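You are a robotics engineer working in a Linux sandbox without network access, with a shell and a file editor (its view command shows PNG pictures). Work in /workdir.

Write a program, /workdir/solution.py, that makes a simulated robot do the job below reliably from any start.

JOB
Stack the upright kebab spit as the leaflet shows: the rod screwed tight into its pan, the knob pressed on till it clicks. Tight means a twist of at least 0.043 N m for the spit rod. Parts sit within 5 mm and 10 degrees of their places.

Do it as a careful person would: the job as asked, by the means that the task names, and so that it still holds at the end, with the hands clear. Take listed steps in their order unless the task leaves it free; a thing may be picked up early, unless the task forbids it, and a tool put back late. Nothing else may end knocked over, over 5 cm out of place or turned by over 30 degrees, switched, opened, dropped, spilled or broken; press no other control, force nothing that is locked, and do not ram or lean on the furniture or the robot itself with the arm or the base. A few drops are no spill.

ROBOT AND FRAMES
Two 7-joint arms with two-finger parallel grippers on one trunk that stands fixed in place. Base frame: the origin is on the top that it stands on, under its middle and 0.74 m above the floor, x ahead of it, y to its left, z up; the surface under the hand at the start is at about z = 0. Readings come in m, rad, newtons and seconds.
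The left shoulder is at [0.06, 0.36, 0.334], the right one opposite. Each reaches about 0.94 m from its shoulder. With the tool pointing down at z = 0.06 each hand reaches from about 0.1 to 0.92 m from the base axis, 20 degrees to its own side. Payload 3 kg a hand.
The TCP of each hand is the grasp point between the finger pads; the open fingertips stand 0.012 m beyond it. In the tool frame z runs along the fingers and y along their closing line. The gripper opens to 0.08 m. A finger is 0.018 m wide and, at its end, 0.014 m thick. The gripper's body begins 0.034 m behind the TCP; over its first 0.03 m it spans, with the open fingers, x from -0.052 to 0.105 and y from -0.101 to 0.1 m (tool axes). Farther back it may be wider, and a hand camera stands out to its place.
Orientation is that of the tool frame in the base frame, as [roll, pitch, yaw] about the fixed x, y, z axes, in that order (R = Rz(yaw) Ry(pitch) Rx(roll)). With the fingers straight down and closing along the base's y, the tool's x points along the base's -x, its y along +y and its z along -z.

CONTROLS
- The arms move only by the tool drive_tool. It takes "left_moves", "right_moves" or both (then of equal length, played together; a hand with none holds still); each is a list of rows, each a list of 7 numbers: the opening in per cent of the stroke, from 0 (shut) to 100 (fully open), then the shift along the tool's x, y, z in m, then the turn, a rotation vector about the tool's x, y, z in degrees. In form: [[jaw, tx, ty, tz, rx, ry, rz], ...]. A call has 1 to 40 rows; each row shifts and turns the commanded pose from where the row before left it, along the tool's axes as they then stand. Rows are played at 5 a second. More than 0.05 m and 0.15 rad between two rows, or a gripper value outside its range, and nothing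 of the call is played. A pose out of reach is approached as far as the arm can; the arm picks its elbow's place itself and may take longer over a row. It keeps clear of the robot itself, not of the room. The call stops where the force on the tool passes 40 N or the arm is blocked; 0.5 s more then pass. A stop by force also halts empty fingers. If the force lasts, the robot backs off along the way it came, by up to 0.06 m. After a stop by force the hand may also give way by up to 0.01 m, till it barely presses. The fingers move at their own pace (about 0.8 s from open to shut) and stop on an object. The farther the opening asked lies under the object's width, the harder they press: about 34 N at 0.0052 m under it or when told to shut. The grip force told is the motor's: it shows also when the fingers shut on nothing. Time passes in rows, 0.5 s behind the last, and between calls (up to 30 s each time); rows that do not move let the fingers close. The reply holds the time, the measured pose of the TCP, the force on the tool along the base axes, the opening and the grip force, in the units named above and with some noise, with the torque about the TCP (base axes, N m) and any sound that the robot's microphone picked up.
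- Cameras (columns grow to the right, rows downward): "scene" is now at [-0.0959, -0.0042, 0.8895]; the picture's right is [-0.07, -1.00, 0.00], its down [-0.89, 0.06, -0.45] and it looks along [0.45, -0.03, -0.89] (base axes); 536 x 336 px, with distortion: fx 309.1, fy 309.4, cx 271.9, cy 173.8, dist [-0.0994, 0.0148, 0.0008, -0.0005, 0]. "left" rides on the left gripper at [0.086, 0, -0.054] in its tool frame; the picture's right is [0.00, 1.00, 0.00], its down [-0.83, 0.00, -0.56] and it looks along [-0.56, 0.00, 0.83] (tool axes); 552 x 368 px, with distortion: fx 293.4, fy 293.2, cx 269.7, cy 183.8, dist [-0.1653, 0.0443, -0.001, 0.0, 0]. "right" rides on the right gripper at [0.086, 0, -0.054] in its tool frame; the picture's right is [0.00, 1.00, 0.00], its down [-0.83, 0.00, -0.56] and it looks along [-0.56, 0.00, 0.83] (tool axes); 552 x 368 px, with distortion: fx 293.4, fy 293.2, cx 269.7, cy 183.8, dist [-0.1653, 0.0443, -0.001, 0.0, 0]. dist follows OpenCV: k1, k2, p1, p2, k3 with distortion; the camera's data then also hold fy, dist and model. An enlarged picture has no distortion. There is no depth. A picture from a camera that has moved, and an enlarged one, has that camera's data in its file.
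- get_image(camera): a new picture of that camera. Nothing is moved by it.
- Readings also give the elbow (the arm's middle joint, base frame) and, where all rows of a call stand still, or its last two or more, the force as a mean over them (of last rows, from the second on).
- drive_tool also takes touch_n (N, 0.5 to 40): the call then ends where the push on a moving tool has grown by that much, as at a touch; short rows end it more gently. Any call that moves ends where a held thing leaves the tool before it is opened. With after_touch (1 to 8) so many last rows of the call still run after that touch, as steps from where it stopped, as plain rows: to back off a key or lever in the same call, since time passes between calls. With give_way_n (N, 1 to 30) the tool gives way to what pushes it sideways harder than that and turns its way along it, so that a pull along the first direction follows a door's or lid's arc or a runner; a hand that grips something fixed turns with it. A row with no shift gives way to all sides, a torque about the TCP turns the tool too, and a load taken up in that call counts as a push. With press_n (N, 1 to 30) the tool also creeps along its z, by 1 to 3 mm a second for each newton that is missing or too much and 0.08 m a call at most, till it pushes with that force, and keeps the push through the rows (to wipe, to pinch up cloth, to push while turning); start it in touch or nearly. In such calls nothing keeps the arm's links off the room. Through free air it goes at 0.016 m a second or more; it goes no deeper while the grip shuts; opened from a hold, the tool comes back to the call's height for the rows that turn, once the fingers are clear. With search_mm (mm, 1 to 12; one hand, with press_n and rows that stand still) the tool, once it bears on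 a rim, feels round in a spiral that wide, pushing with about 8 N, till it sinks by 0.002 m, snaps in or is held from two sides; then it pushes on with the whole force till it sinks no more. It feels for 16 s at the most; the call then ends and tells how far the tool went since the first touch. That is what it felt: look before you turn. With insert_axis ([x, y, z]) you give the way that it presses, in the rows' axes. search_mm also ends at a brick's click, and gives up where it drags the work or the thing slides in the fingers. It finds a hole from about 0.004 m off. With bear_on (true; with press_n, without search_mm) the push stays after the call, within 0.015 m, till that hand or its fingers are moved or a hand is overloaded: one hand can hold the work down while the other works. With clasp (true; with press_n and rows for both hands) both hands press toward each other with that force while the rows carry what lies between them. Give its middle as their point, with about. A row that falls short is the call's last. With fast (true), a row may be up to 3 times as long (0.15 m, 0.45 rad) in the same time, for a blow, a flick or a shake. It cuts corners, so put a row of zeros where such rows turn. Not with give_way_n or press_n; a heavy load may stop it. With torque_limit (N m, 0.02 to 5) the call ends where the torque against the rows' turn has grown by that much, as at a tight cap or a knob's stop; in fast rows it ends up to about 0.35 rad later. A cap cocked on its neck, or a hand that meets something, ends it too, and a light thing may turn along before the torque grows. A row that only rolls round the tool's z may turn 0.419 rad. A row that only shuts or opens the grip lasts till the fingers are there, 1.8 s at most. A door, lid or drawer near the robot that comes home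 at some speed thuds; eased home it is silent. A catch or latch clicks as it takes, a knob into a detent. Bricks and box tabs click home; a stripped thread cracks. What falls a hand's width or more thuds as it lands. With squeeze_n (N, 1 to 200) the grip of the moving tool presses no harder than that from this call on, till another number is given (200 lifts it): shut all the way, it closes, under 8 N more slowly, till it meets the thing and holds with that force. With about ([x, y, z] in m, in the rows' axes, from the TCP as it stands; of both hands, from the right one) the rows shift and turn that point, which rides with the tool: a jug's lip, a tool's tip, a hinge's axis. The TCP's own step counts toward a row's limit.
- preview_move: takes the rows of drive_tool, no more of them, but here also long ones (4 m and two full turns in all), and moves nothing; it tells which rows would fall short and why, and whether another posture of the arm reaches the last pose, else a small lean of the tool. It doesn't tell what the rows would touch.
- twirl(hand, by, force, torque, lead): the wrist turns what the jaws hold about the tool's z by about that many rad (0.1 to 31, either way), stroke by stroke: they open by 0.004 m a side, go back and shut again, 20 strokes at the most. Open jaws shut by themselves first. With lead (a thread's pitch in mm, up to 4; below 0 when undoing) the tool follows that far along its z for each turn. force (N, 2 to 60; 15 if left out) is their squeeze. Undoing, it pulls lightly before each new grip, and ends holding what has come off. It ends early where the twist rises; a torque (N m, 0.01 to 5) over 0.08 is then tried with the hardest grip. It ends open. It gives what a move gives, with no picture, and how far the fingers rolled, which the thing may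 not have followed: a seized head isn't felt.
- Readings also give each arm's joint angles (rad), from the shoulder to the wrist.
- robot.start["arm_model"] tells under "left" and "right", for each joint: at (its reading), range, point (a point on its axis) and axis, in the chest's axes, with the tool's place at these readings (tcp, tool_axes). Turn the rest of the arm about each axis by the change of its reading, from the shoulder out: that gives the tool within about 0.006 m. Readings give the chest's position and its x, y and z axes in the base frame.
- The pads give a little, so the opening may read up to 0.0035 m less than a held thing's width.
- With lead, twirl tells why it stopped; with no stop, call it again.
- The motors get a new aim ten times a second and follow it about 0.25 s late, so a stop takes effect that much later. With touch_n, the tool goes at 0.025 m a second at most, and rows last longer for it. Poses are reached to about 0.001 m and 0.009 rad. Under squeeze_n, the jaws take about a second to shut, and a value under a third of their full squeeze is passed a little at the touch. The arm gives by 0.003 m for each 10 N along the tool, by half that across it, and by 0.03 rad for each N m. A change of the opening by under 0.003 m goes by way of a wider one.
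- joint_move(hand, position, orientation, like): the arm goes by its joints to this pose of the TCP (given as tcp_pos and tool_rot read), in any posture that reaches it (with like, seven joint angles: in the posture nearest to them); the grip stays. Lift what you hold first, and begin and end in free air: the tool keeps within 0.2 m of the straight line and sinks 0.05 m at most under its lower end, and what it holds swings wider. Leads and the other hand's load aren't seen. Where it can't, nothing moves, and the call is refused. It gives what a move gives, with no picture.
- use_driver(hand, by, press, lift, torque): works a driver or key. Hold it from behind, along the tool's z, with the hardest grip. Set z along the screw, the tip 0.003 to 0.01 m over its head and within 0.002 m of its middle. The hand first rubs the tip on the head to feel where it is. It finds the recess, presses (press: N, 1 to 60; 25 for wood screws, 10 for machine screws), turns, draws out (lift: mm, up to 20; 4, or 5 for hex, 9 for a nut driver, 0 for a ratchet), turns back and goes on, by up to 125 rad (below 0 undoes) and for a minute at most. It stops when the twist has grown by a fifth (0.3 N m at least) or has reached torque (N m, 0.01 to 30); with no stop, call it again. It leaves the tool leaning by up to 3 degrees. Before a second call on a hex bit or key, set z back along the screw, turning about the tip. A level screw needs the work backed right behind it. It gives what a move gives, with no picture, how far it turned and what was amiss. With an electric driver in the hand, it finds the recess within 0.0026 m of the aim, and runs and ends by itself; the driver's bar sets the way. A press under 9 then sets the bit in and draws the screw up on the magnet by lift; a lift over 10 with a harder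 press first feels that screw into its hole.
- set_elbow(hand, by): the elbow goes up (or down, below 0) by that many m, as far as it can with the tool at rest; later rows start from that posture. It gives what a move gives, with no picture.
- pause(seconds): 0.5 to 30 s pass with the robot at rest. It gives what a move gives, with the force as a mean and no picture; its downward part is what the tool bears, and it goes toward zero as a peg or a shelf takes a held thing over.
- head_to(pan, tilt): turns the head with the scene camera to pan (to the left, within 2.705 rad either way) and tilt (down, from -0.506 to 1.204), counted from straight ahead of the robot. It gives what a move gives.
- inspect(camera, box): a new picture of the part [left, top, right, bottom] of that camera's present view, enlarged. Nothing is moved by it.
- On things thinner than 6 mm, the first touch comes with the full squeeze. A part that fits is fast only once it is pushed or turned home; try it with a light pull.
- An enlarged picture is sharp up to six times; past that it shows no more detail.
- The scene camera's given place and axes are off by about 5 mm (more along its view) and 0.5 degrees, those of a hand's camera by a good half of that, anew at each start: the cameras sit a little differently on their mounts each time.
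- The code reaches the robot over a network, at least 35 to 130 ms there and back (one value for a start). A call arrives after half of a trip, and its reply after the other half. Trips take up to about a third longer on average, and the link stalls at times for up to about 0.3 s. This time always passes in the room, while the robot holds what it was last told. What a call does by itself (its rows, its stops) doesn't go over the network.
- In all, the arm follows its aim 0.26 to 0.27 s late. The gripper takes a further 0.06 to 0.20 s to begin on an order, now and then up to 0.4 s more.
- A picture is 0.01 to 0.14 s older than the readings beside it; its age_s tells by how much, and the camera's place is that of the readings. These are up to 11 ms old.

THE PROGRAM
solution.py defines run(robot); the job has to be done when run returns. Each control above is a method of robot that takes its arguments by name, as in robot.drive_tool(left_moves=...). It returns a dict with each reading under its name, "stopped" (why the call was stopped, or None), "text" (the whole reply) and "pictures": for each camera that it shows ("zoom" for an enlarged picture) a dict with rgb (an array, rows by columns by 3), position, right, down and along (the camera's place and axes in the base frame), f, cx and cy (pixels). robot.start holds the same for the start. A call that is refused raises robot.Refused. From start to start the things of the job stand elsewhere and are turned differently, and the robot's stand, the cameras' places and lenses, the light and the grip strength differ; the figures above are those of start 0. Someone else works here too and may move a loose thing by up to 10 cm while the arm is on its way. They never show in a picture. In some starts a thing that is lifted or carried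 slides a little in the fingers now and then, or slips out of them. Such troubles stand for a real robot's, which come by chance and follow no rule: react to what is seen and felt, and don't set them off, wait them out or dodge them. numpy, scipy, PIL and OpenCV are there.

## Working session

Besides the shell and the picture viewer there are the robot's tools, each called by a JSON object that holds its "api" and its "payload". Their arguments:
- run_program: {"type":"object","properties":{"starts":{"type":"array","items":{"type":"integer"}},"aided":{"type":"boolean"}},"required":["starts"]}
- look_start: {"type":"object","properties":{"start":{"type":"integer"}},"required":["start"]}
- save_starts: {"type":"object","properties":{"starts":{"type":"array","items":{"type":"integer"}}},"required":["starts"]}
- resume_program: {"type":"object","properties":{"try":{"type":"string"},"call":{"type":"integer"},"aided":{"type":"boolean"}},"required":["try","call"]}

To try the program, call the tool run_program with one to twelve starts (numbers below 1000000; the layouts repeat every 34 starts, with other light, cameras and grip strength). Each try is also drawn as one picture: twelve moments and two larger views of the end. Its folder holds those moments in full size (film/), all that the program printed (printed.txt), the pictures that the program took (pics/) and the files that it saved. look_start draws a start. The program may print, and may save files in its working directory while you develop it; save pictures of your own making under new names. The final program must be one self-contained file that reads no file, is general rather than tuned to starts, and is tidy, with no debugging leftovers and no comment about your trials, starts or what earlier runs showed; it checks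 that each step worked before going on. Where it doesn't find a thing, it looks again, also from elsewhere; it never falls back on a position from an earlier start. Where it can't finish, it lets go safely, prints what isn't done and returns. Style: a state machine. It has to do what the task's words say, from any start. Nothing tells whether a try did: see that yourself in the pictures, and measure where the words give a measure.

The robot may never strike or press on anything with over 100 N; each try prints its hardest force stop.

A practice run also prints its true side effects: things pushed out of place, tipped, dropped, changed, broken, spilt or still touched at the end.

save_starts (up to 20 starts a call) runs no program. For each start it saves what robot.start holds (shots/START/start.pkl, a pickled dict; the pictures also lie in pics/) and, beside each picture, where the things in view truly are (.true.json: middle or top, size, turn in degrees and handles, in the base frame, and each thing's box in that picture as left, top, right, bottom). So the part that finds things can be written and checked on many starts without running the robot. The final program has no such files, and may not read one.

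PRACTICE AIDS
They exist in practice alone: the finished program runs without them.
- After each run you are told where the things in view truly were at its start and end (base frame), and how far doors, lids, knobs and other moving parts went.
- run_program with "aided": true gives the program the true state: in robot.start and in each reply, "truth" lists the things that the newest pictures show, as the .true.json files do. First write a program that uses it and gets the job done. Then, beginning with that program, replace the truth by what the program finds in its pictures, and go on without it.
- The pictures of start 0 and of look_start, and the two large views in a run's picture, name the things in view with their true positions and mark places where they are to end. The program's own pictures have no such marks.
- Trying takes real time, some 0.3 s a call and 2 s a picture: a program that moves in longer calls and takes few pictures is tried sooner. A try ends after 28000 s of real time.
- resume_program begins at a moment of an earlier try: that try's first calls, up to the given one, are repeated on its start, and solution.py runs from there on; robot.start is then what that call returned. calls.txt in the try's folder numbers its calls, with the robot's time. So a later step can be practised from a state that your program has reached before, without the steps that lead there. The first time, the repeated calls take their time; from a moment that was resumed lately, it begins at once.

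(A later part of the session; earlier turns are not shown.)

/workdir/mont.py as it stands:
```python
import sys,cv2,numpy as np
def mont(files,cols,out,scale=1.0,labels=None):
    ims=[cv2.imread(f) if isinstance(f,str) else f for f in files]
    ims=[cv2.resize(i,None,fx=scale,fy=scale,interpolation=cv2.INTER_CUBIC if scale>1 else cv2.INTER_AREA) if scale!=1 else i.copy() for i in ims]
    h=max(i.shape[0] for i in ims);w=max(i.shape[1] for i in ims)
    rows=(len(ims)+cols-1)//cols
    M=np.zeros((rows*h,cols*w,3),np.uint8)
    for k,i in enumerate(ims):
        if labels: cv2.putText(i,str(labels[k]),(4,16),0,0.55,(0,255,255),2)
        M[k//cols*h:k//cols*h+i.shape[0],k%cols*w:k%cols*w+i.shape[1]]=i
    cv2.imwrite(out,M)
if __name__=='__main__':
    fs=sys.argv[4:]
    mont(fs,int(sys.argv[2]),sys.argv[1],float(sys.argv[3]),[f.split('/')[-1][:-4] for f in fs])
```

{"api": "run_program", "payload": {"starts": [20,21,22,23,24,25,26,27,28,29,30,31]}}

```text
start 20: the program ran to its end; ended at 715 s after 318 calls; force stops 0; side effects: none; picture: runs/045_start20/film.png
truly, at the start (base frame, m): spit drip pan middle [0.216, -0.041, 0.01], turned -88.0 degrees; onion slice middle [0.287, -0.399, 0.011], turned -6.0 degrees; kefta patty middle [0.434, 0.03, 0.009], turned -90.0 degrees; tomato slice middle [0.213, -0.186, 0.013], turned -8.0 degrees; kefta patty middle [0.359, 0.189, 0.017], turned -44.0 degrees; zucchini slice middle [0.483, -0.327, 0.007], turned 109.0 degrees; kefta patty middle [0.178, 0.205, 0.014], turned -83.0 degrees; lemon slice middle [0.306, -0.296, 0.014], turned 41.0 degrees; spit rod middle [0.316, 0.313, 0.075], turned -110.0 degrees; spit knob middle [0.405, -0.133, 0.015], turned 16.0 degrees; leaflet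 middle [0.597, -0.036, 0.133], turned -86.0 degrees; rod holder middle [0.316, 0.313, 0.02], turned -110.0 degrees; meat board middle [0.327, 0.189, 0.004], turned -94.0 degrees; vegetable board middle [0.304, -0.281, 0.004], turned -92.0 degrees
truly, at the end (base frame, m): spit drip pan middle [0.216, -0.042, 0.01], turned -88.0 degrees; onion slice middle [0.215, -0.042, 0.027], turned 37.0 degrees; kefta patty middle [0.216, -0.043, 0.073], turned -130.0 degrees; tomato slice middle [0.216, -0.042, 0.058], turned 26.0 degrees; kefta patty middle [0.216, -0.042, 0.043], turned -114.0 degrees; zucchini slice middle [0.216, -0.042, 0.088], turned 162.0 degrees; kefta patty middle [0.215, -0.042, 0.104], turned -24.0 degrees; lemon slice middle [0.216, -0.041, 0.119], turned 51.0 degrees; spit rod middle [0.216, -0.042, 0.078], turned -107.0 degrees; spit knob middle [0.216, -0.042, 0.145], turned 6.0 degrees; window sash middle [0.217, 0.653, 0.775], turned to 0.0 degrees (shut 0.0, open 80.0); second left window handle middle [0.779, -0.465, 0.637], turned to 0.0 degrees (shut 0.0, open 90.0); second left window sash middle [0.853, -0.211, 0.775], turned to 0.0 degrees (shut 0.0, open 80.0)
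truly, parts that move: window sash turns from 0 (shut) to 80 (open) degrees: 0 at the start, 0 to 0 on the way, 0 at the end; second left window sash turns from 0 (shut) to 80 (open) degrees: 0 at the start, 0 to 0 on the way, 0 at the end; second left window handle turns from 0 (shut) to 90 (open) degrees: 0 at the start, 0 to 0 on the way, 0 at the end
The spit is stacked.

start 21: the program ran to its end; ended at 778 s after 355 calls; force stops 0; side effects: none; picture: runs/045_start21/film.png
truly, at the start (base frame, m): spit drip pan middle [0.2, -0.013, 0.01], turned -51.0 degrees; onion slice middle [0.197, -0.388, 0.011], turned 136.0 degrees; kefta patty middle [0.489, 0.312, 0.009], turned -27.0 degrees; tomato slice middle [0.232, -0.303, 0.014], turned -101.0 degrees; kefta patty middle [0.111, 0.204, 0.009], turned -165.0 degrees; zucchini slice middle [0.409, -0.094, 0.007], turned 18.0 degrees; kefta patty middle [0.418, 0.044, 0.009], turned -92.0 degrees; lemon slice middle [0.214, -0.188, 0.014], turned 44.0 degrees; spit rod middle [0.268, 0.286, 0.075], turned -89.0 degrees; spit knob middle [0.428, -0.283, 0.015], turned -12.0 degrees; leaflet middle [0.574, -0.036, 0.133], turned -91.0 degrees; rod holder middle [0.268, 0.286, 0.02], turned -89.0 degrees; meat board middle [0.32, 0.18, 0.004], turned -90.0 degrees
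truly, at the end (base frame, m): spit drip pan middle [0.2, -0.013, 0.01], turned -51.0 degrees; onion slice middle [0.201, -0.013, 0.027], turned 78.0 degrees; kefta patty middle [0.201, -0.012, 0.073], turned -77.0 degrees; tomato slice middle [0.2, -0.014, 0.058], turned -84.0 degrees; kefta patty middle [0.201, -0.012, 0.043], turned -105.0 degrees; zucchini slice middle [0.201, -0.013, 0.088], turned 9.0 degrees; kefta patty middle [0.201, -0.012, 0.104], turned -132.0 degrees; lemon slice middle [0.2, -0.013, 0.119], turned 55.0 degrees; spit rod middle [0.2, -0.013, 0.078], turned -117.0 degrees; spit knob middle [0.2, -0.013, 0.145], turned -32.0 degrees; second left window handle middle [0.729, -0.465, 0.637], turned to 0.0 degrees (shut 0.0, open 90.0); second left window sash middle [0.803, -0.211, 0.775], turned to 0.0 degrees (shut 0.0, open 80.0); window sash middle [0.167, 0.653, 0.775], turned to 0.0 degrees (shut 0.0, open 80.0)
truly, parts that move: window sash turns from 0 (shut) to 80 (open) degrees: 0 at the start, 0 to 0 on the way, 0 at the end; second left window sash turns from 0 (shut) to 80 (open) degrees: 0 at the start, 0 to 0 on the way, 0 at the end; second left window handle turns from 0 (shut) to 90 (open) degrees: 0 at the start, 0 to 0 on the way, 0 at the end
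The spit is stacked.

start 22: the program ran to its end; ended at 684 s after 316 calls; force stops 0; side effects: none; picture: runs/045_start22/film.png
truly, at the start (base frame, m): spit drip pan middle [0.367, -0.064, 0.01], turned -89.0 degrees; onion slice middle [0.543, -0.341, 0.007], turned -150.0 degrees; kefta patty middle [0.429, 0.322, 0.009], turned -28.0 degrees; tomato slice middle [0.074, -0.146, 0.006], turned -159.0 degrees; kefta patty middle [0.183, -0.037, 0.009], turned 54.0 degrees; zucchini slice middle [0.397, -0.357, 0.015], turned -57.0 degrees; kefta patty middle [0.236, 0.081, 0.009], turned -25.0 degrees; lemon slice middle [0.305, -0.217, 0.014], turned 14.0 degrees; spit rod middle [0.326, 0.34, 0.075], turned -69.0 degrees; spit knob middle [0.499, -0.013, 0.015], turned 91.0 degrees; leaflet middle [0.627, -0.046, 0.133], turned -90.0 degrees; rod holder middle [0.326, 0.339, 0.02], turned -69.0 degrees; meat board middle [0.37, 0.18, 0.004], turned -90.0 degrees
truly, at the end (base frame, m): spit drip pan middle [0.367, -0.065, 0.01], turned -89.0 degrees; onion slice middle [0.367, -0.065, 0.027], turned -171.0 degrees; kefta patty middle [0.367, -0.065, 0.043], turned -118.0 degrees; tomato slice middle [0.367, -0.065, 0.058], turned -118.0 degrees; kefta patty middle [0.367, -0.064, 0.073], turned 94.0 degrees; zucchini slice middle [0.368, -0.065, 0.088], turned -47.0 degrees; kefta patty middle [0.368, -0.065, 0.104], turned -14.0 degrees; lemon slice middle [0.367, -0.066, 0.119], turned 25.0 degrees; spit knob middle [0.367, -0.065, 0.145], turned 85.0 degrees; window sash middle [0.217, 0.653, 0.775], turned to 0.0 degrees (shut 0.0, open 80.0); second left window handle middle [0.779, -0.465, 0.637], turned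 to 0.0 degrees (shut 0.0, open 90.0); second left window sash middle [0.853, -0.211, 0.775], turned to 0.0 degrees (shut 0.0, open 80.0)
truly, parts that move: window sash turns from 0 (shut) to 80 (open) degrees: 0 at the start, 0 to 0 on the way, 0 at the end; second left window sash turns from 0 (shut) to 80 (open) degrees: 0 at the start, 0 to 0 on the way, 0 at the end; second left window handle turns from 0 (shut) to 90 (open) degrees: 0 at the start, 0 to 0 on the way, 0 at the end
The spit is stacked.

start 23: the program ran to its end; ended at 703 s after 322 calls; force stops 0; side effects: none; picture: runs/045_start23/film.png
truly, at the start (base frame, m): spit drip pan middle [0.358, -0.059, 0.01], turned -92.0 degrees; onion slice middle [0.508, -0.309, 0.007], turned 95.0 degrees; kefta patty middle [0.3, 0.358, 0.009], turned 43.0 degrees; tomato slice middle [0.241, -0.313, 0.013], turned 45.0 degrees; kefta patty middle [0.211, 0.048, 0.009], turned 154.0 degrees; zucchini slice middle [0.179, -0.08, 0.007], turned -113.0 degrees; kefta patty middle [0.237, 0.205, 0.017], turned -96.0 degrees; lemon slice middle [0.253, -0.403, 0.006], turned 153.0 degrees; spit rod middle [0.473, 0.304, 0.075], turned -80.0 degrees; spit knob middle [0.387, 0.074, 0.015], turned -51.0 degrees; leaflet middle [0.618, -0.026, 0.133], turned -90.0 degrees; rod holder middle [0.473, 0.304, 0.02], turned -80.0 degrees; meat board middle [0.325, 0.181, 0.004], turned -83.0 degrees; vegetable board middle [0.34, -0.27, 0.004], turned -90.0 degrees
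truly, at the end (base frame, m): spit drip pan middle [0.357, -0.058, 0.01], turned -92.0 degrees; onion slice middle [0.357, -0.058, 0.027], turned 154.0 degrees; kefta patty middle [0.356, -0.058, 0.073], turned -3.0 degrees; tomato slice middle [0.357, -0.059, 0.058], turned 34.0 degrees; kefta patty middle [0.357, -0.059, 0.104], turned 144.0 degrees; zucchini slice middle [0.357, -0.058, 0.088], turned -107.0 degrees; kefta patty middle [0.359, -0.058, 0.043], turned -131.0 degrees; lemon slice middle [0.356, -0.058, 0.119], turned -170.0 degrees; spit rod middle [0.357, -0.058, 0.078], turned -111.0 degrees; spit knob middle [0.357, -0.058, 0.145], turned -61.0 degrees; window sash middle [0.217, 0.653, 0.775], turned to 0.0 degrees (shut 0.0, open 80.0); second left window handle middle [0.779, -0.465, 0.637], turned to 0.0 degrees (shut 0.0, open 90.0); second left window sash middle [0.853, -0.211, 0.775], turned to 0.0 degrees (shut 0.0, open 80.0)
truly, parts that move: window sash turns from 0 (shut) to 80 (open) degrees: 0 at the start, 0 to 0 on the way, 0 at the end; second left window sash turns from 0 (shut) to 80 (open) degrees: 0 at the start, 0 to 0 on the way, 0 at the end; second left window handle turns from 0 (shut) to 90 (open) degrees: 0 at the start, 0 to 0 on the way, 0 at the end
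The spit is stacked.

start 24: the program ran to its end; ended at 724 s after 335 calls; force stops 0; side effects: none; picture: runs/045_start24/film.png
truly, at the start (base frame, m): spit drip pan middle [0.283, 0.041, 0.01], turned -93.0 degrees; onion slice middle [0.468, -0.336, 0.007], turned -9.0 degrees; kefta patty middle [0.424, 0.423, 0.009], turned 15.0 degrees; tomato slice middle [0.126, -0.064, 0.006], turned -170.0 degrees; kefta patty middle [0.253, 0.268, 0.017], turned -169.0 degrees; zucchini slice middle [0.309, -0.355, 0.007], turned -58.0 degrees; kefta patty middle [0.542, 0.286, 0.009], turned 161.0 degrees; lemon slice middle [0.108, -0.237, 0.006], turned 125.0 degrees; spit rod middle [0.313, 0.348, 0.075], turned -94.0 degrees; spit knob middle [0.438, -0.201, 0.015], turned -4.0 degrees; leaflet middle [0.569, 0.01, 0.133], turned -90.0 degrees; rod holder middle [0.313, 0.348, 0.02], turned -94.0 degrees; meat board middle [0.285, 0.224, 0.004], turned -98.0 degrees
truly, at the end (base frame, m): spit drip pan middle [0.283, 0.041, 0.01], turned -93.0 degrees; onion slice middle [0.283, 0.041, 0.027], turned 43.0 degrees; kefta patty middle [0.283, 0.042, 0.043], turned 35.0 degrees; tomato slice middle [0.284, 0.042, 0.058], turned -139.0 degrees; kefta patty middle [0.283, 0.042, 0.104], turned -168.0 degrees; zucchini slice middle [0.283, 0.041, 0.088], turned -99.0 degrees; kefta patty middle [0.284, 0.042, 0.073], turned 41.0 degrees; lemon slice middle [0.283, 0.042, 0.119], turned 64.0 degrees; spit rod middle [0.283, 0.041, 0.078], turned -133.0 degrees; spit knob middle [0.283, 0.041, 0.145], turned 7.0 degrees; second left window handle middle [0.729, -0.415, 0.637], turned to 0.0 degrees (shut 0.0, open 90.0); second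 left window sash middle [0.803, -0.161, 0.775], turned to 0.0 degrees (shut 0.0, open 80.0)
truly, parts that move: second left window sash turns from 0 (shut) to 80 (open) degrees: 0 at the start, 0 to 0 on the way, 0 at the end; second left window handle turns from 0 (shut) to 90 (open) degrees: 0 at the start, 0 to 0 on the way, 0 at the end
The spit is stacked.

start 25: the program ran to its end; ended at 942 s after 420 calls; force stops 0; side effects: none; picture: runs/045_start25/film.png
truly, at the start (base frame, m): spit drip pan middle [0.338, 0.021, 0.01], turned -90.0 degrees; onion slice middle [0.196, -0.317, 0.007], turned 85.0 degrees; kefta patty middle [0.505, 0.321, 0.009], turned 95.0 degrees; tomato slice middle [0.417, -0.335, 0.013], turned -175.0 degrees; kefta patty middle [0.279, 0.175, 0.017], turned -174.0 degrees; zucchini slice middle [0.154, 0.057, 0.007], turned 168.0 degrees; kefta patty middle [0.416, 0.179, 0.017], turned 14.0 degrees; lemon slice middle [0.354, -0.151, 0.014], turned 95.0 degrees; spit rod middle [0.31, 0.31, 0.075], turned -105.0 degrees; spit knob middle [0.523, -0.211, 0.015], turned 176.0 degrees; leaflet middle [0.62, 0.039, 0.133], turned -91.0 degrees; rod holder middle [0.31, 0.309, 0.02], turned -105.0 degrees; meat board middle [0.346, 0.195, 0.004], turned -88.0 degrees
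truly, at the end (base frame, m): spit drip pan middle [0.334, 0.023, 0.01], turned -90.0 degrees; onion slice middle [0.333, 0.023, 0.027], turned 67.0 degrees; kefta patty middle [0.333, 0.023, 0.104], turned 55.0 degrees; tomato slice middle [0.335, 0.024, 0.058], turned -104.0 degrees; kefta patty middle [0.333, 0.023, 0.043], turned -143.0 degrees; zucchini slice middle [0.334, 0.023, 0.088], turned 123.0 degrees; kefta patty middle [0.333, 0.024, 0.073], turned 54.0 degrees; lemon slice middle [0.335, 0.023, 0.119], turned 120.0 degrees; spit rod middle [0.334, 0.023, 0.078], turned 83.0 degrees; spit knob middle [0.334, 0.023, 0.145], turned -73.0 degrees; second left window handle middle [0.779, -0.415, 0.637], turned to 0.0 degrees (shut 0.0, open 90.0); window sash middle [0.217, 0.703, 0.775], turned to 0.0 degrees (shut 0.0, open 80.0)
truly, parts that move: window sash turns from 0 (shut) to 80 (open) degrees: 0 at the start, 0 to 0 on the way, 0 at the end; second left window sash turns from 0 (shut) to 80 (open) degrees: 0 at the start, 0 to 0 on the way, 0 at the end; second left window handle turns from 0 (shut) to 90 (open) degrees: 0 at the start, 0 to 0 on the way, 0 at the end
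rod: it is not where it seemed to be
rod: stopped (right hand): the held thing left the tool; the commanded pose is now the measured one
rod: it is not on the spit
The spit is stacked.

start 26: the program ran to its end; ended at 701 s after 322 calls; force stops 0; side effects: none; picture: runs/045_start26/film.png
truly, at the start (base frame, m): spit drip pan middle [0.201, 0.013, 0.01], turned 88.0 degrees; onion slice middle [0.184, -0.216, 0.007], turned 168.0 degrees; kefta patty middle [0.172, 0.244, 0.009], turned 4.0 degrees; tomato slice middle [0.421, -0.339, 0.014], turned -132.0 degrees; kefta patty middle [0.311, 0.188, 0.017], turned 80.0 degrees; zucchini slice middle [0.328, -0.31, 0.015], turned -59.0 degrees; kefta patty middle [0.341, -0.075, 0.009], turned -172.0 degrees; lemon slice middle [0.377, 0.024, 0.006], turned 52.0 degrees; spit rod middle [0.43, 0.298, 0.075], turned -76.0 degrees; spit knob middle [0.483, -0.183, 0.015], turned 80.0 degrees; leaflet middle [0.619, -0.04, 0.133], turned -90.0 degrees; rod holder middle [0.43, 0.298, 0.02], turned -76.0 degrees; meat board middle [0.37, 0.18, 0.004], turned -90.0 degrees; vegetable board middle [0.342, -0.254, 0.004], turned -90.0 degrees
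truly, at the end (base frame, m): spit drip pan middle [0.201, 0.014, 0.01], turned 88.0 degrees; onion slice middle [0.2, 0.013, 0.027], turned 178.0 degrees; kefta patty middle [0.201, 0.014, 0.043], turned 45.0 degrees; tomato slice middle [0.201, 0.014, 0.058], turned -72.0 degrees; kefta patty middle [0.201, 0.014, 0.104], turned 81.0 degrees; zucchini slice middle [0.2, 0.014, 0.088], turned -59.0 degrees; kefta patty middle [0.202, 0.014, 0.073], turned -141.0 degrees; lemon slice middle [0.202, 0.014, 0.119], turned 51.0 degrees; spit rod middle [0.201, 0.014, 0.078], turned -136.0 degrees; spit knob middle [0.201, 0.014, 0.145], turned 141.0 degrees; window sash middle [0.217, 0.653, 0.775], turned to 0.0 degrees (shut 0.0, open 80.0); second left window handle middle [0.779, -0.464, 0.637], turned to 0.0 degrees (shut 0.0, open 90.0); second left window sash middle [0.853, -0.211, 0.775], turned to 0.0 degrees (shut 0.0, open 80.0)
truly, parts that move: window sash turns from 0 (shut) to 80 (open) degrees: 0 at the start, 0 to 0 on the way, 0 at the end; second left window sash turns from 0 (shut) to 80 (open) degrees: 0 at the start, 0 to 0 on the way, 0 at the end; second left window handle turns from 0 (shut) to 90 (open) degrees: 0 at the start, 0 to 0 on the way, 0 at the end
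The spit is stacked.

start 27: the program ran to its end; ended at 1050 s after 496 calls; force stops 0; side effects: none; picture: runs/045_start27/film.png
truly, at the start (base frame, m): spit drip pan middle [0.173, 0.169, 0.01], turned 136.0 degrees; onion slice middle [0.466, -0.176, 0.012], turned 29.0 degrees; tomato slice middle [0.157, -0.005, 0.006], turned 69.0 degrees; kefta patty middle [0.548, 0.458, 0.009], turned -91.0 degrees; zucchini slice middle [0.177, -0.148, 0.007], turned 174.0 degrees; kefta patty middle [0.396, 0.38, 0.017], turned -29.0 degrees; lemon slice middle [0.406, -0.007, 0.014], turned 56.0 degrees; spit rod middle [0.365, 0.512, 0.075], turned -92.0 degrees; spit knob middle [0.431, 0.063, 0.015], turned -16.0 degrees; leaflet middle [0.623, 0.147, 0.133], turned -91.0 degrees; rod holder middle [0.365, 0.512, 0.02], turned -92.0 degrees; meat board middle [0.37, 0.38, 0.004], turned -90.0 degrees; vegetable board middle [0.355, -0.105, 0.004], turned -90.0 degrees
truly, at the end (base frame, m): spit drip pan middle [0.173, 0.168, 0.01], turned 136.0 degrees; onion slice middle [0.173, 0.168, 0.027], turned -61.0 degrees; kefta patty middle [0.174, 0.168, 0.104], turned 75.0 degrees; tomato slice middle [0.172, 0.168, 0.058], turned 20.0 degrees; kefta patty middle [0.172, 0.168, 0.043], turned 20.0 degrees; zucchini slice middle [0.173, 0.168, 0.088], turned 94.0 degrees; kefta patty middle [0.172, 0.168, 0.073], turned -13.0 degrees; lemon slice middle [0.174, 0.169, 0.119], turned 67.0 degrees; spit rod middle [0.173, 0.168, 0.078], turned 22.0 degrees; spit knob middle [0.173, 0.168, 0.145], turned 54.0 degrees; second left window handle middle [0.779, -0.264, 0.637], turned to 0.0 degrees (shut 0.0, open 90.0)
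truly, parts that move: second left window sash turns from 0 (shut) to 80 (open) degrees: 0 at the start, 0 to 0 on the way, 0 at the end; second left window handle turns from 0 (shut) to 90 (open) degrees: 0 at the start, 0 to 0 on the way, 0 at the end
patty: neither hand can take it
patty: neither hand can take it
The spit is stacked.

start 28: the program ran to its end; ended at 740 s after 331 calls; force stops 0; side effects: none; picture: runs/045_start28/film.png
truly, at the start (base frame, m): spit drip pan middle [0.382, -0.019, 0.01], turned -110.0 degrees; onion slice middle [0.247, -0.404, 0.007], turned -104.0 degrees; kefta patty middle [0.506, 0.282, 0.009], turned 5.0 degrees; tomato slice middle [0.169, -0.049, 0.006], turned -137.0 degrees; kefta patty middle [0.239, 0.305, 0.009], turned 137.0 degrees; zucchini slice middle [0.167, -0.182, 0.007], turned -54.0 degrees; kefta patty middle [0.323, 0.42, 0.009], turned 32.0 degrees; lemon slice middle [0.3, -0.273, 0.014], turned 80.0 degrees; spit rod middle [0.397, 0.288, 0.075], turned -82.0 degrees; spit knob middle [0.483, -0.22, 0.015], turned -80.0 degrees; leaflet middle [0.628, -0.036, 0.133], turned -90.0 degrees; meat board middle [0.37, 0.18, 0.004], turned -90.0 degrees; rod holder middle [0.397, 0.288, 0.02], turned -82.0 degrees
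truly, at the end (base frame, m): spit drip pan middle [0.384, -0.018, 0.01], turned -110.0 degrees; onion slice middle [0.383, -0.019, 0.027], turned -107.0 degrees; kefta patty middle [0.384, -0.019, 0.043], turned -25.0 degrees; tomato slice middle [0.383, -0.018, 0.058], turned -97.0 degrees; kefta patty middle [0.383, -0.017, 0.073], turned 123.0 degrees; zucchini slice middle [0.383, -0.018, 0.088], turned -3.0 degrees; kefta patty middle [0.384, -0.019, 0.104], turned -5.0 degrees; lemon slice middle [0.383, -0.018, 0.119], turned 80.0 degrees; spit rod middle [0.384, -0.018, 0.078], turned -122.0 degrees; spit knob middle [0.384, -0.018, 0.145], turned -100.0 degrees; window sash middle [0.217, 0.653, 0.775], turned to 0.0 degrees (shut 0.0, open 80.0); second left window handle middle [0.779, -0.465, 0.637], turned to 0.0 degrees (shut 0.0, open 90.0); second left window sash middle [0.853, -0.211, 0.775], turned to 0.0 degrees (shut 0.0, open 80.0)
truly, parts that move: window sash turns from 0 (shut) to 80 (open) degrees: 0 at the start, 0 to 0 on the way, 0 at the end; second left window sash turns from 0 (shut) to 80 (open) degrees: 0 at the start, 0 to 0 on the way, 0 at the end; second left window handle turns from 0 (shut) to 90 (open) degrees: 0 at the start, 0 to 0 on the way, 0 at the end
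The spit is stacked.

start 29: the program ran to its end; ended at 1648 s after 757 calls; force stops 0; side effects: none; picture: runs/045_start29/film.png
truly, at the start (base frame, m): spit drip pan middle [0.345, -0.051, 0.01], turned -95.0 degrees; onion slice middle [0.309, -0.337, 0.015], turned 174.0 degrees; kefta patty middle [0.117, 0.011, 0.009], turned -5.0 degrees; tomato slice middle [0.295, -0.225, 0.014], turned -103.0 degrees; kefta patty middle [0.166, 0.215, 0.009], turned -136.0 degrees; zucchini slice middle [0.16, -0.162, 0.007], turned -136.0 degrees; kefta patty middle [0.509, 0.315, 0.009], turned -74.0 degrees; lemon slice middle [0.397, -0.403, 0.006], turned -114.0 degrees; spit rod middle [0.382, 0.324, 0.075], turned -104.0 degrees; spit knob middle [0.359, 0.081, 0.015], turned -154.0 degrees; leaflet middle [0.619, -0.04, 0.133], turned -90.0 degrees; rod holder middle [0.382, 0.324, 0.02], turned -104.0 degrees; meat board middle [0.37, 0.18, 0.004], turned -90.0 degrees
truly, at the end (base frame, m): spit drip pan middle [0.345, -0.052, 0.01], turned -95.0 degrees; onion slice middle [0.344, -0.052, 0.027], turned -175.0 degrees; kefta patty middle [0.117, 0.011, 0.009], turned -5.0 degrees; tomato slice middle [0.344, -0.052, 0.058], turned -74.0 degrees; kefta patty middle [0.344, -0.052, 0.073], turned -166.0 degrees; zucchini slice middle [0.344, -0.052, 0.088], turned -134.0 degrees; kefta patty middle [0.344, -0.052, 0.043], turned -129.0 degrees; lemon slice middle [0.397, -0.403, 0.006], turned -114.0 degrees; spit rod middle [0.345, -0.052, 0.078], turned -122.0 degrees; spit knob middle [0.359, 0.081, 0.015], turned -154.0 degrees; window sash middle [0.217, 0.653, 0.775], turned to 0.0 degrees (shut 0.0, open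 80.0); second left window handle middle [0.779, -0.464, 0.637], turned to 0.0 degrees (shut 0.0, open 90.0); second left window sash middle [0.853, -0.211, 0.775], turned to 0.0 degrees (shut 0.0, open 80.0)
truly, parts that move: window sash turns from 0 (shut) to 80 (open) degrees: 0 at the start, 0 to 0 on the way, 0 at the end; second left window sash turns from 0 (shut) to 80 (open) degrees: 0 at the start, 0 to 0 on the way, 0 at the end; second left window handle turns from 0 (shut) to 90 (open) degrees: 0 at the start, 0 to 0 on the way, 0 at the end
patty: neither hand can take it
patty: neither hand can take it
patty: neither hand can take it
patty: neither hand can take it
patty: neither hand can take it
patty: neither hand can take it
patty: neither hand can take it
patty: neither hand can take it
patty: neither hand can take it
patty: neither hand can take it
patty: neither hand can take it
patty: neither hand can take it
patty: neither hand can take it
patty: neither hand can take it
patty: neither hand can take it
Not done: patty, lemon, knob

start 30: the program ran to its end; ended at 753 s after 347 calls; force stops 0; side effects: none; picture: runs/045_start30/film.png
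truly, at the start (base frame, m): spit drip pan middle [0.297, -0.008, 0.01], turned -85.0 degrees; onion slice middle [0.289, -0.199, 0.015], turned -75.0 degrees; kefta patty middle [0.099, 0.156, 0.014], turned -63.0 degrees; tomato slice middle [0.148, -0.128, 0.006], turned 83.0 degrees; kefta patty middle [0.228, 0.329, 0.009], turned 29.0 degrees; zucchini slice middle [0.06, -0.136, 0.007], turned 156.0 degrees; kefta patty middle [0.527, 0.309, 0.009], turned -156.0 degrees; lemon slice middle [0.414, -0.218, 0.011], turned -175.0 degrees; spit rod middle [0.357, 0.335, 0.075], turned -91.0 degrees; spit knob middle [0.119, -0.008, 0.015], turned 134.0 degrees; leaflet middle [0.569, 0.01, 0.133], turned -89.0 degrees; rod holder middle [0.357, 0.335, 0.02], turned -91.0 degrees; meat board middle [0.223, 0.201, 0.004], turned -102.0 degrees
truly, at the end (base frame, m): spit drip pan middle [0.298, -0.008, 0.01], turned -85.0 degrees; onion slice middle [0.297, -0.007, 0.027], turned -55.0 degrees; kefta patty middle [0.297, -0.008, 0.073], turned -104.0 degrees; tomato slice middle [0.298, -0.009, 0.058], turned 93.0 degrees; kefta patty middle [0.297, -0.009, 0.043], turned 71.0 degrees; zucchini slice middle [0.297, -0.009, 0.088], turned -135.0 degrees; kefta patty middle [0.298, -0.009, 0.104], turned 89.0 degrees; lemon slice middle [0.299, -0.008, 0.119], turned -132.0 degrees; spit rod middle [0.298, -0.008, 0.078], turned -85.0 degrees; spit knob middle [0.298, -0.008, 0.145], turned 145.0 degrees; second left window handle middle [0.729, -0.414, 0.637], turned to 0.0 degrees (shut 0.0, open 90.0); second left window sash middle [0.803, -0.161, 0.775], turned to 0.0 degrees (shut 0.0, open 80.0)
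truly, parts that move: second left window handle turns from 0 (shut) to 90 (open) degrees: 0 at the start, 0 to 0 on the way, 0 at the end; second left window sash turns from 0 (shut) to 80 (open) degrees: 0 at the start, 0 to 0 on the way, 0 at the end
The spit is stacked.

start 31: the program ran to its end; ended at 732 s after 356 calls; force stops 0; side effects: none; picture: runs/045_start31/film.png
truly, at the start (base frame, m): spit drip pan middle [0.242, -0.019, 0.01], turned 56.0 degrees; onion slice middle [0.502, -0.393, 0.007], turned -111.0 degrees; kefta patty middle [0.353, 0.215, 0.017], turned -112.0 degrees; tomato slice middle [0.448, -0.09, 0.006], turned -61.0 degrees; kefta patty middle [0.424, 0.085, 0.009], turned 20.0 degrees; zucchini slice middle [0.363, -0.241, 0.015], turned -22.0 degrees; kefta patty middle [0.524, 0.256, 0.013], turned -1.0 degrees; lemon slice middle [0.193, -0.333, 0.006], turned -60.0 degrees; spit rod middle [0.38, 0.322, 0.075], turned -116.0 degrees; spit knob middle [0.461, -0.017, 0.015], turned 131.0 degrees; leaflet middle [0.619, -0.04, 0.133], turned -90.0 degrees; rod holder middle [0.379, 0.322, 0.02], turned -116.0 degrees; meat board middle [0.365, 0.195, 0.004], turned -90.0 degrees
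truly, at the end (base frame, m): spit drip pan middle [0.243, -0.021, 0.01], turned 56.0 degrees; onion slice middle [0.244, -0.021, 0.027], turned -40.0 degrees; kefta patty middle [0.242, -0.022, 0.043], turned -112.0 degrees; tomato slice middle [0.241, -0.021, 0.058], turned -50.0 degrees; kefta patty middle [0.241, -0.021, 0.073], turned 40.0 degrees; zucchini slice middle [0.242, -0.021, 0.088], turned 8.0 degrees; kefta patty middle [0.243, -0.02, 0.104], turned -85.0 degrees; lemon slice middle [0.242, -0.02, 0.119], turned -110.0 degrees; spit knob middle [0.243, -0.021, 0.145], turned 101.0 degrees; window sash middle [0.217, 0.653, 0.775], turned to 0.0 degrees (shut 0.0, open 80.0); second left window handle middle [0.779, -0.464, 0.637], turned to 0.0 degrees (shut 0.0, open 90.0); second left window sash middle [0.853, -0.211, 0.775], turned to 0.0 degrees (shut 0.0, open 80.0)
truly, parts that move: window sash turns from 0 (shut) to 80 (open) degrees: 0 at the start, 0 to 0 on the way, 0 at the end; second left window sash turns from 0 (shut) to 80 (open) degrees: 0 at the start, 0 to 0 on the way, 0 at the end; second left window handle turns from 0 (shut) to 90 (open) degrees: 0 at the start, 0 to 0 on the way, 0 at the end
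The spit is stacked.
```

View /workdir/runs/045_start29/film.png

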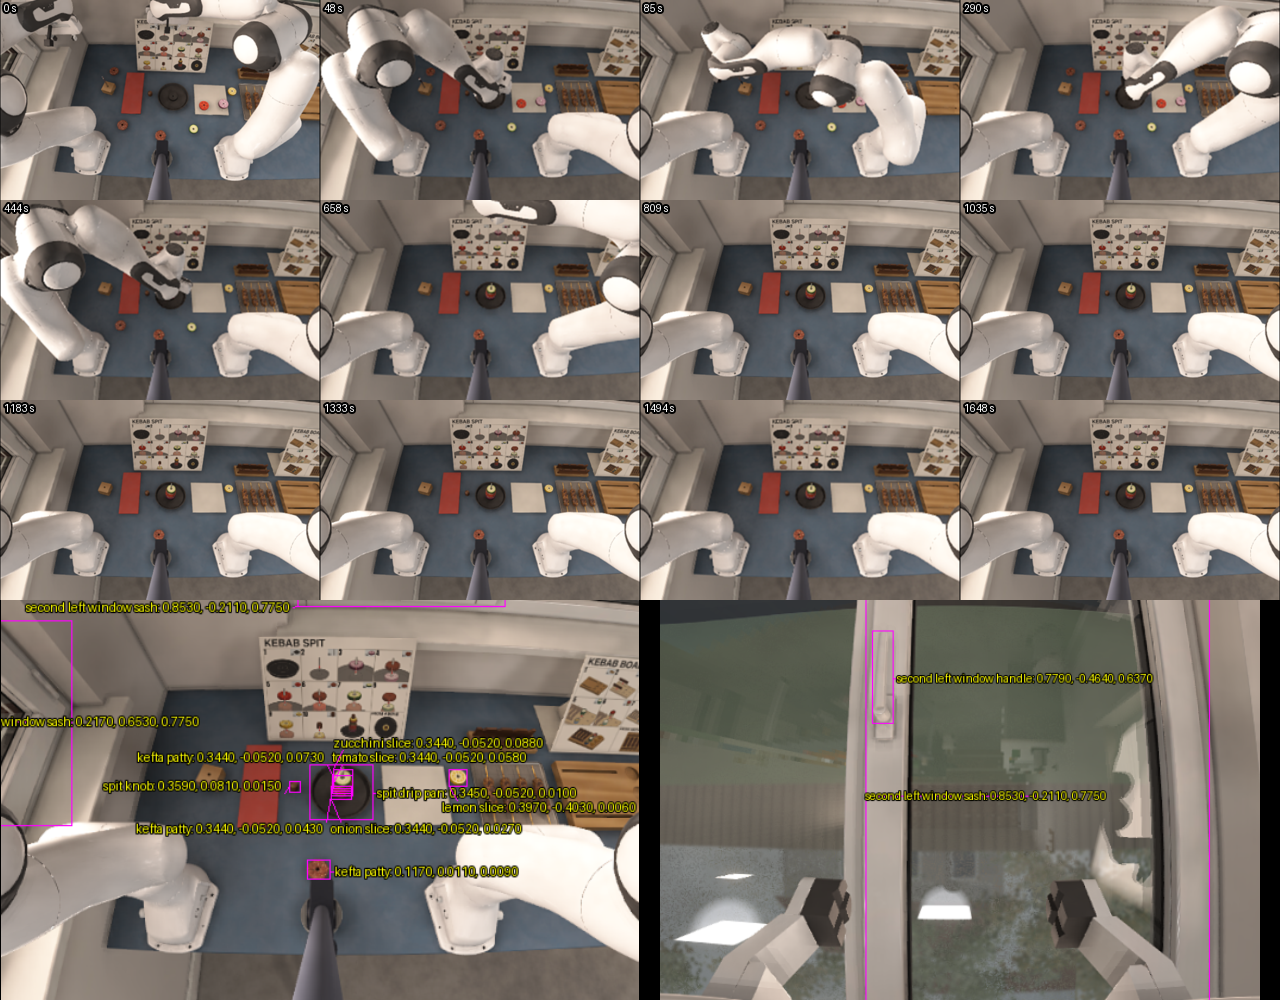

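View /workdir/runs/045_start27/film.png

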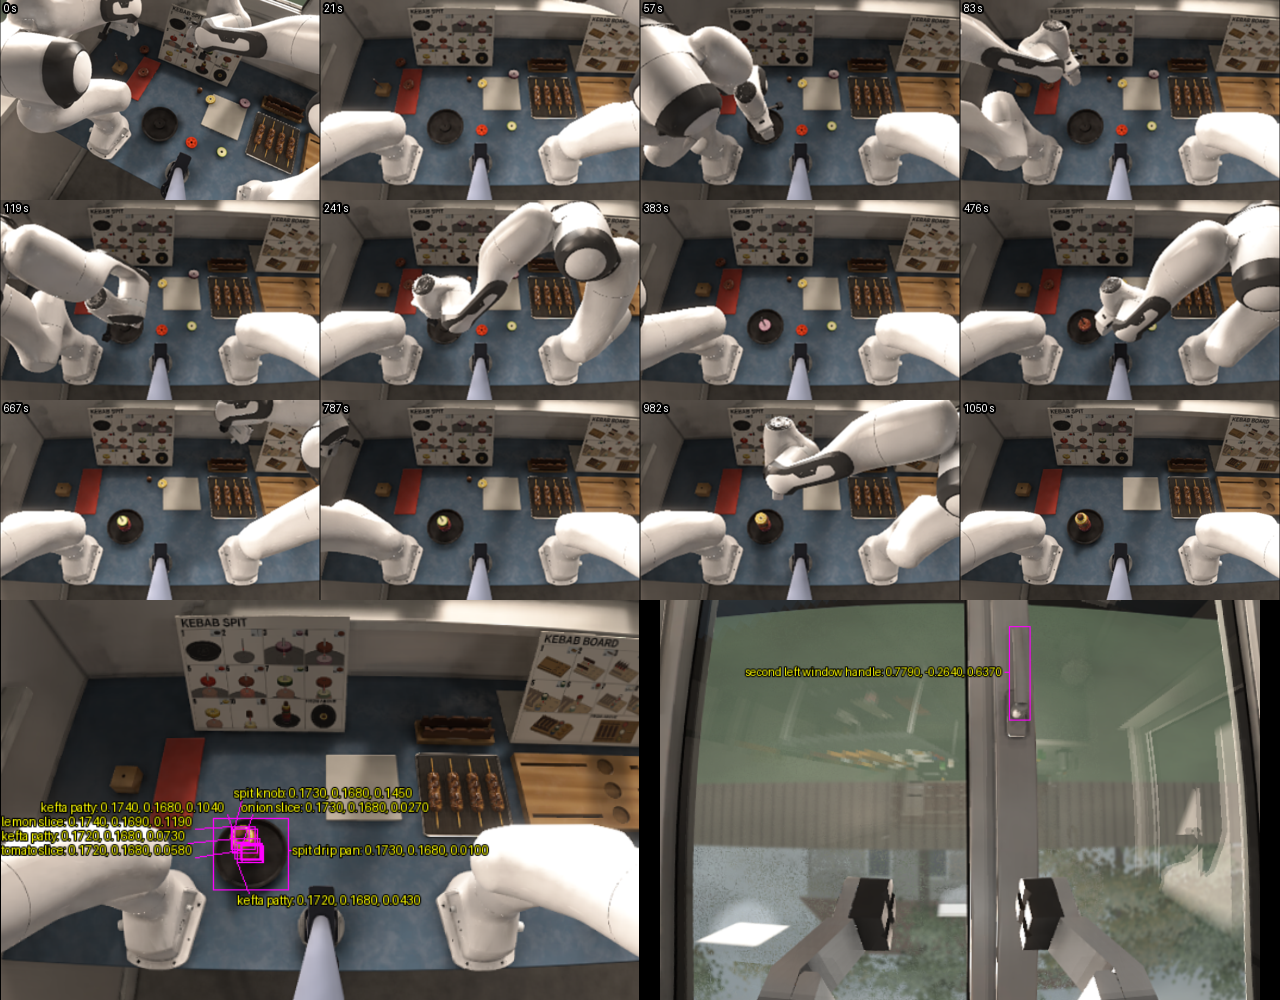

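```bash
cd /workdir; cat offjob.py
```

```text
exec(open('/workdir/ds.py').read())
class Fake:
    class Refused(Exception): pass
    def __init__(s,n): s.start=pickle.load(open(f'/workdir/shots/{n}/start.pkl','rb'))
def make(n,step=0):
    job=Job(Fake(n)); T=json.load(open(sorted(glob.glob(f'/workdir/shots/{n}/pics/*scene*.true.json'))[0]))['things']
    T=LAY.get(n,T) if isinstance(LAY.get(n),list) else T
    lf=[t for t in T if 'leaflet' in t['name']]
    if lf:
        x,y,_=lf[0]['centre']; job.room=Room(y+.572,.71,x-.105,(y-.218,y+.218))
    for t in T:
        k=NAMES.get(t['name'])
        if not k: continue
        p=Part(k,np.array(t['centre']),np.eye(3))
        if k=='pan': job.pan=p
        else: job.things.append(p)
    for a in job.arms: job.link.readings[f'{a.name}_joint angles']=REST
    job.step=step
    return job
```

{"api": "save_starts", "payload": {"starts": [20,21,22,23,24,25,26,27,28,29,30,31]}}

```text
shots/20: start.pkl, pics/000_scene.true.json, pics/000_right.true.json, pics/000_left.true.json
shots/21: start.pkl, pics/000_scene.true.json, pics/000_right.true.json, pics/000_left.true.json
shots/22: start.pkl, pics/000_scene.true.json, pics/000_right.true.json, pics/000_left.true.json
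shots/23: start.pkl, pics/000_scene.true.json, pics/000_right.true.json, pics/000_left.true.json
shots/24: start.pkl, pics/000_scene.true.json, pics/000_right.true.json, pics/000_left.true.json
shots/25: start.pkl, pics/000_scene.true.json, pics/000_right.true.json, pics/000_left.true.json
shots/26: start.pkl, pics/000_scene.true.json, pics/000_right.true.json, pics/000_left.true.json
shots/27: start.pkl, pics/000_scene.true.json, pics/000_right.true.json, pics/000_left.true.json
shots/28: start.pkl, pics/000_scene.true.json, pics/000_right.true.json, pics/000_left.true.json
shots/29: start.pkl, pics/000_scene.true.json, pics/000_right.true.json, pics/000_left.true.json
shots/30: start.pkl, pics/000_scene.true.json, pics/000_right.true.json, pics/000_left.true.json
shots/31: start.pkl, pics/000_scene.true.json, pics/000_right.true.json, pics/000_left.true.json
```

```bash
cd /workdir && cat ds.py | head -40; cat t61.py | head -50; ls runs/045_start29/pics | wc -l; ls runs/045_start29/pics | grep png | sed -n 60,110p | tr '\n' ' '
```

```text
import pickle,glob,sys,json,time
for f in sorted(glob.glob('/workdir/src/[a-f]_*.py')): exec(compile(open(f).read(),f,'exec'))
from mont import mont
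np.set_printoptions(precision=4,suppress=True,linewidth=180)
NAMES = {'spit drip pan': 'pan', 'onion slice': 'onion', 'kefta patty': 'patty', 'tomato slice': 'tomato', 'zucchini slice': 'zucchini','lemon slice': 'lemon', 'spit rod': 'rod', 'spit knob': 'knob', 'rod holder': 'holder'}
LAY=pickle.load(open('/workdir/layouts.pkl','rb'))
import functools
@functools.cache
def cast(run,cam): return colour_cast(dict(rgb=cv2.imread(f'/workdir/runs/{run}/pics/000_{cam}.png')[...,::-1]))
def layout(run): return LAY.get(int(run.split('start')[1])%34)
class Rec(dict):
    __getattr__=dict.get
    def view(s,mount=None):
        pic=dict(s.pic,rgb=cv2.imread(s.file)[...,::-1]);return View(pic,cast(s.run,s.cam),s.tool,np.zeros(6) if mount is None else mount)
    def true(s,kind,near=None):
        c=[t for t in s.truth or [] if NAMES.get(t['name'])==kind]
        if not c: return None
        return min(c,key=lambda t:np.linalg.norm(np.subtract(t['centre'],near)) if near is not None else 0)
def load(run):
    d=f'/workdir/runs/{run}';L=pickle.load(open(d+'/log.pkl','rb'));F=[f for f in sorted(glob.glob(d+'/pics/*.png'),key=lambda f:int(f.split('/')[-1].split('_')[0])) if '/000_' not in f]
    assert len(F)==len(L),(len(F),len(L))
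    return [Rec(l,file=f,n=i,run=run) for i,(l,f) in enumerate(zip(L,F))]
def bgr(v): return np.ascontiguousarray(np.clip(v.image,0,255).astype(np.uint8)[...,::-1])
def dots(im,px,col=(0,255,0),r=1):
    for u in np.reshape(px,(-1,2)):
        if np.isfinite(u).all() and np.abs(u).max()<5000: cv2.circle(im,(int(round(u[0]*8)),int(round(u[1]*8))),r*8,col,-1,cv2.LINE_AA,3)
    return im
RUNS=[r.split('/')[-2] for r in sorted(glob.glob('/workdir/runs/*/log.pkl')) if int(r.split('/')[-2][:3])>=20]
exec(open('offjob.py').read())
job=make(17,3); job.things=[]; job.room=Room(.55,.71,.515,(-.26,.18))
for kind in ('lemon','patty','knob'):
    for r in (.115,.122,.128,.135,.145):
        row=[]; t=time.time()
        for a in np.radians([-90,-60,-30,-10,0,10,30,60,90]):
            p=Part.standing(kind,(r*math.cos(a),r*math.sin(a)))
            arm,plan=job.best_grasp(p)
            row.append(f"{arm.name[0]}{-math.degrees(math.asin(plan.rotation[2,0])):+4.0f}/{-1000*p.into(plan.position,plan.rotation).centre[0]:3.0f}" if plan else '    .    ')
        print(kind,r,' '.join(row),f'{(time.time()-t)/9:.1f}s',flush=True)
526
239_zoom.png 247_zoom.png 248_zoom.png 253_zoom.png 257_zoom.png 258_zoom.png 261_zoom.png 265_zoom.png 269_scene.png 270_zoom.png 271_zoom.png 272_zoom.png 273_zoom.png 276_left.png 278_left.png 282_left.png 284_left.png 290_right.png 292_right.png 294_right.png 298_zoom.png 301_zoom.png 306_scene.png 307_zoom.png 308_zoom.png 309_zoom.png 310_zoom.png 313_left.png 315_left.png 317_left.png 319_left.png 324_right.png 327_right.png 329_right.png 334_zoom.png 337_zoom.png 341_scene.png 342_zoom.png 343_zoom.png 344_zoom.png 345_zoom.png 348_left.png 350_left.png 353_left.png 356_left.png 362_right.png 365_right.png 368_right.png 373_zoom.png 377_zoom.png 382_scene.png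 
```

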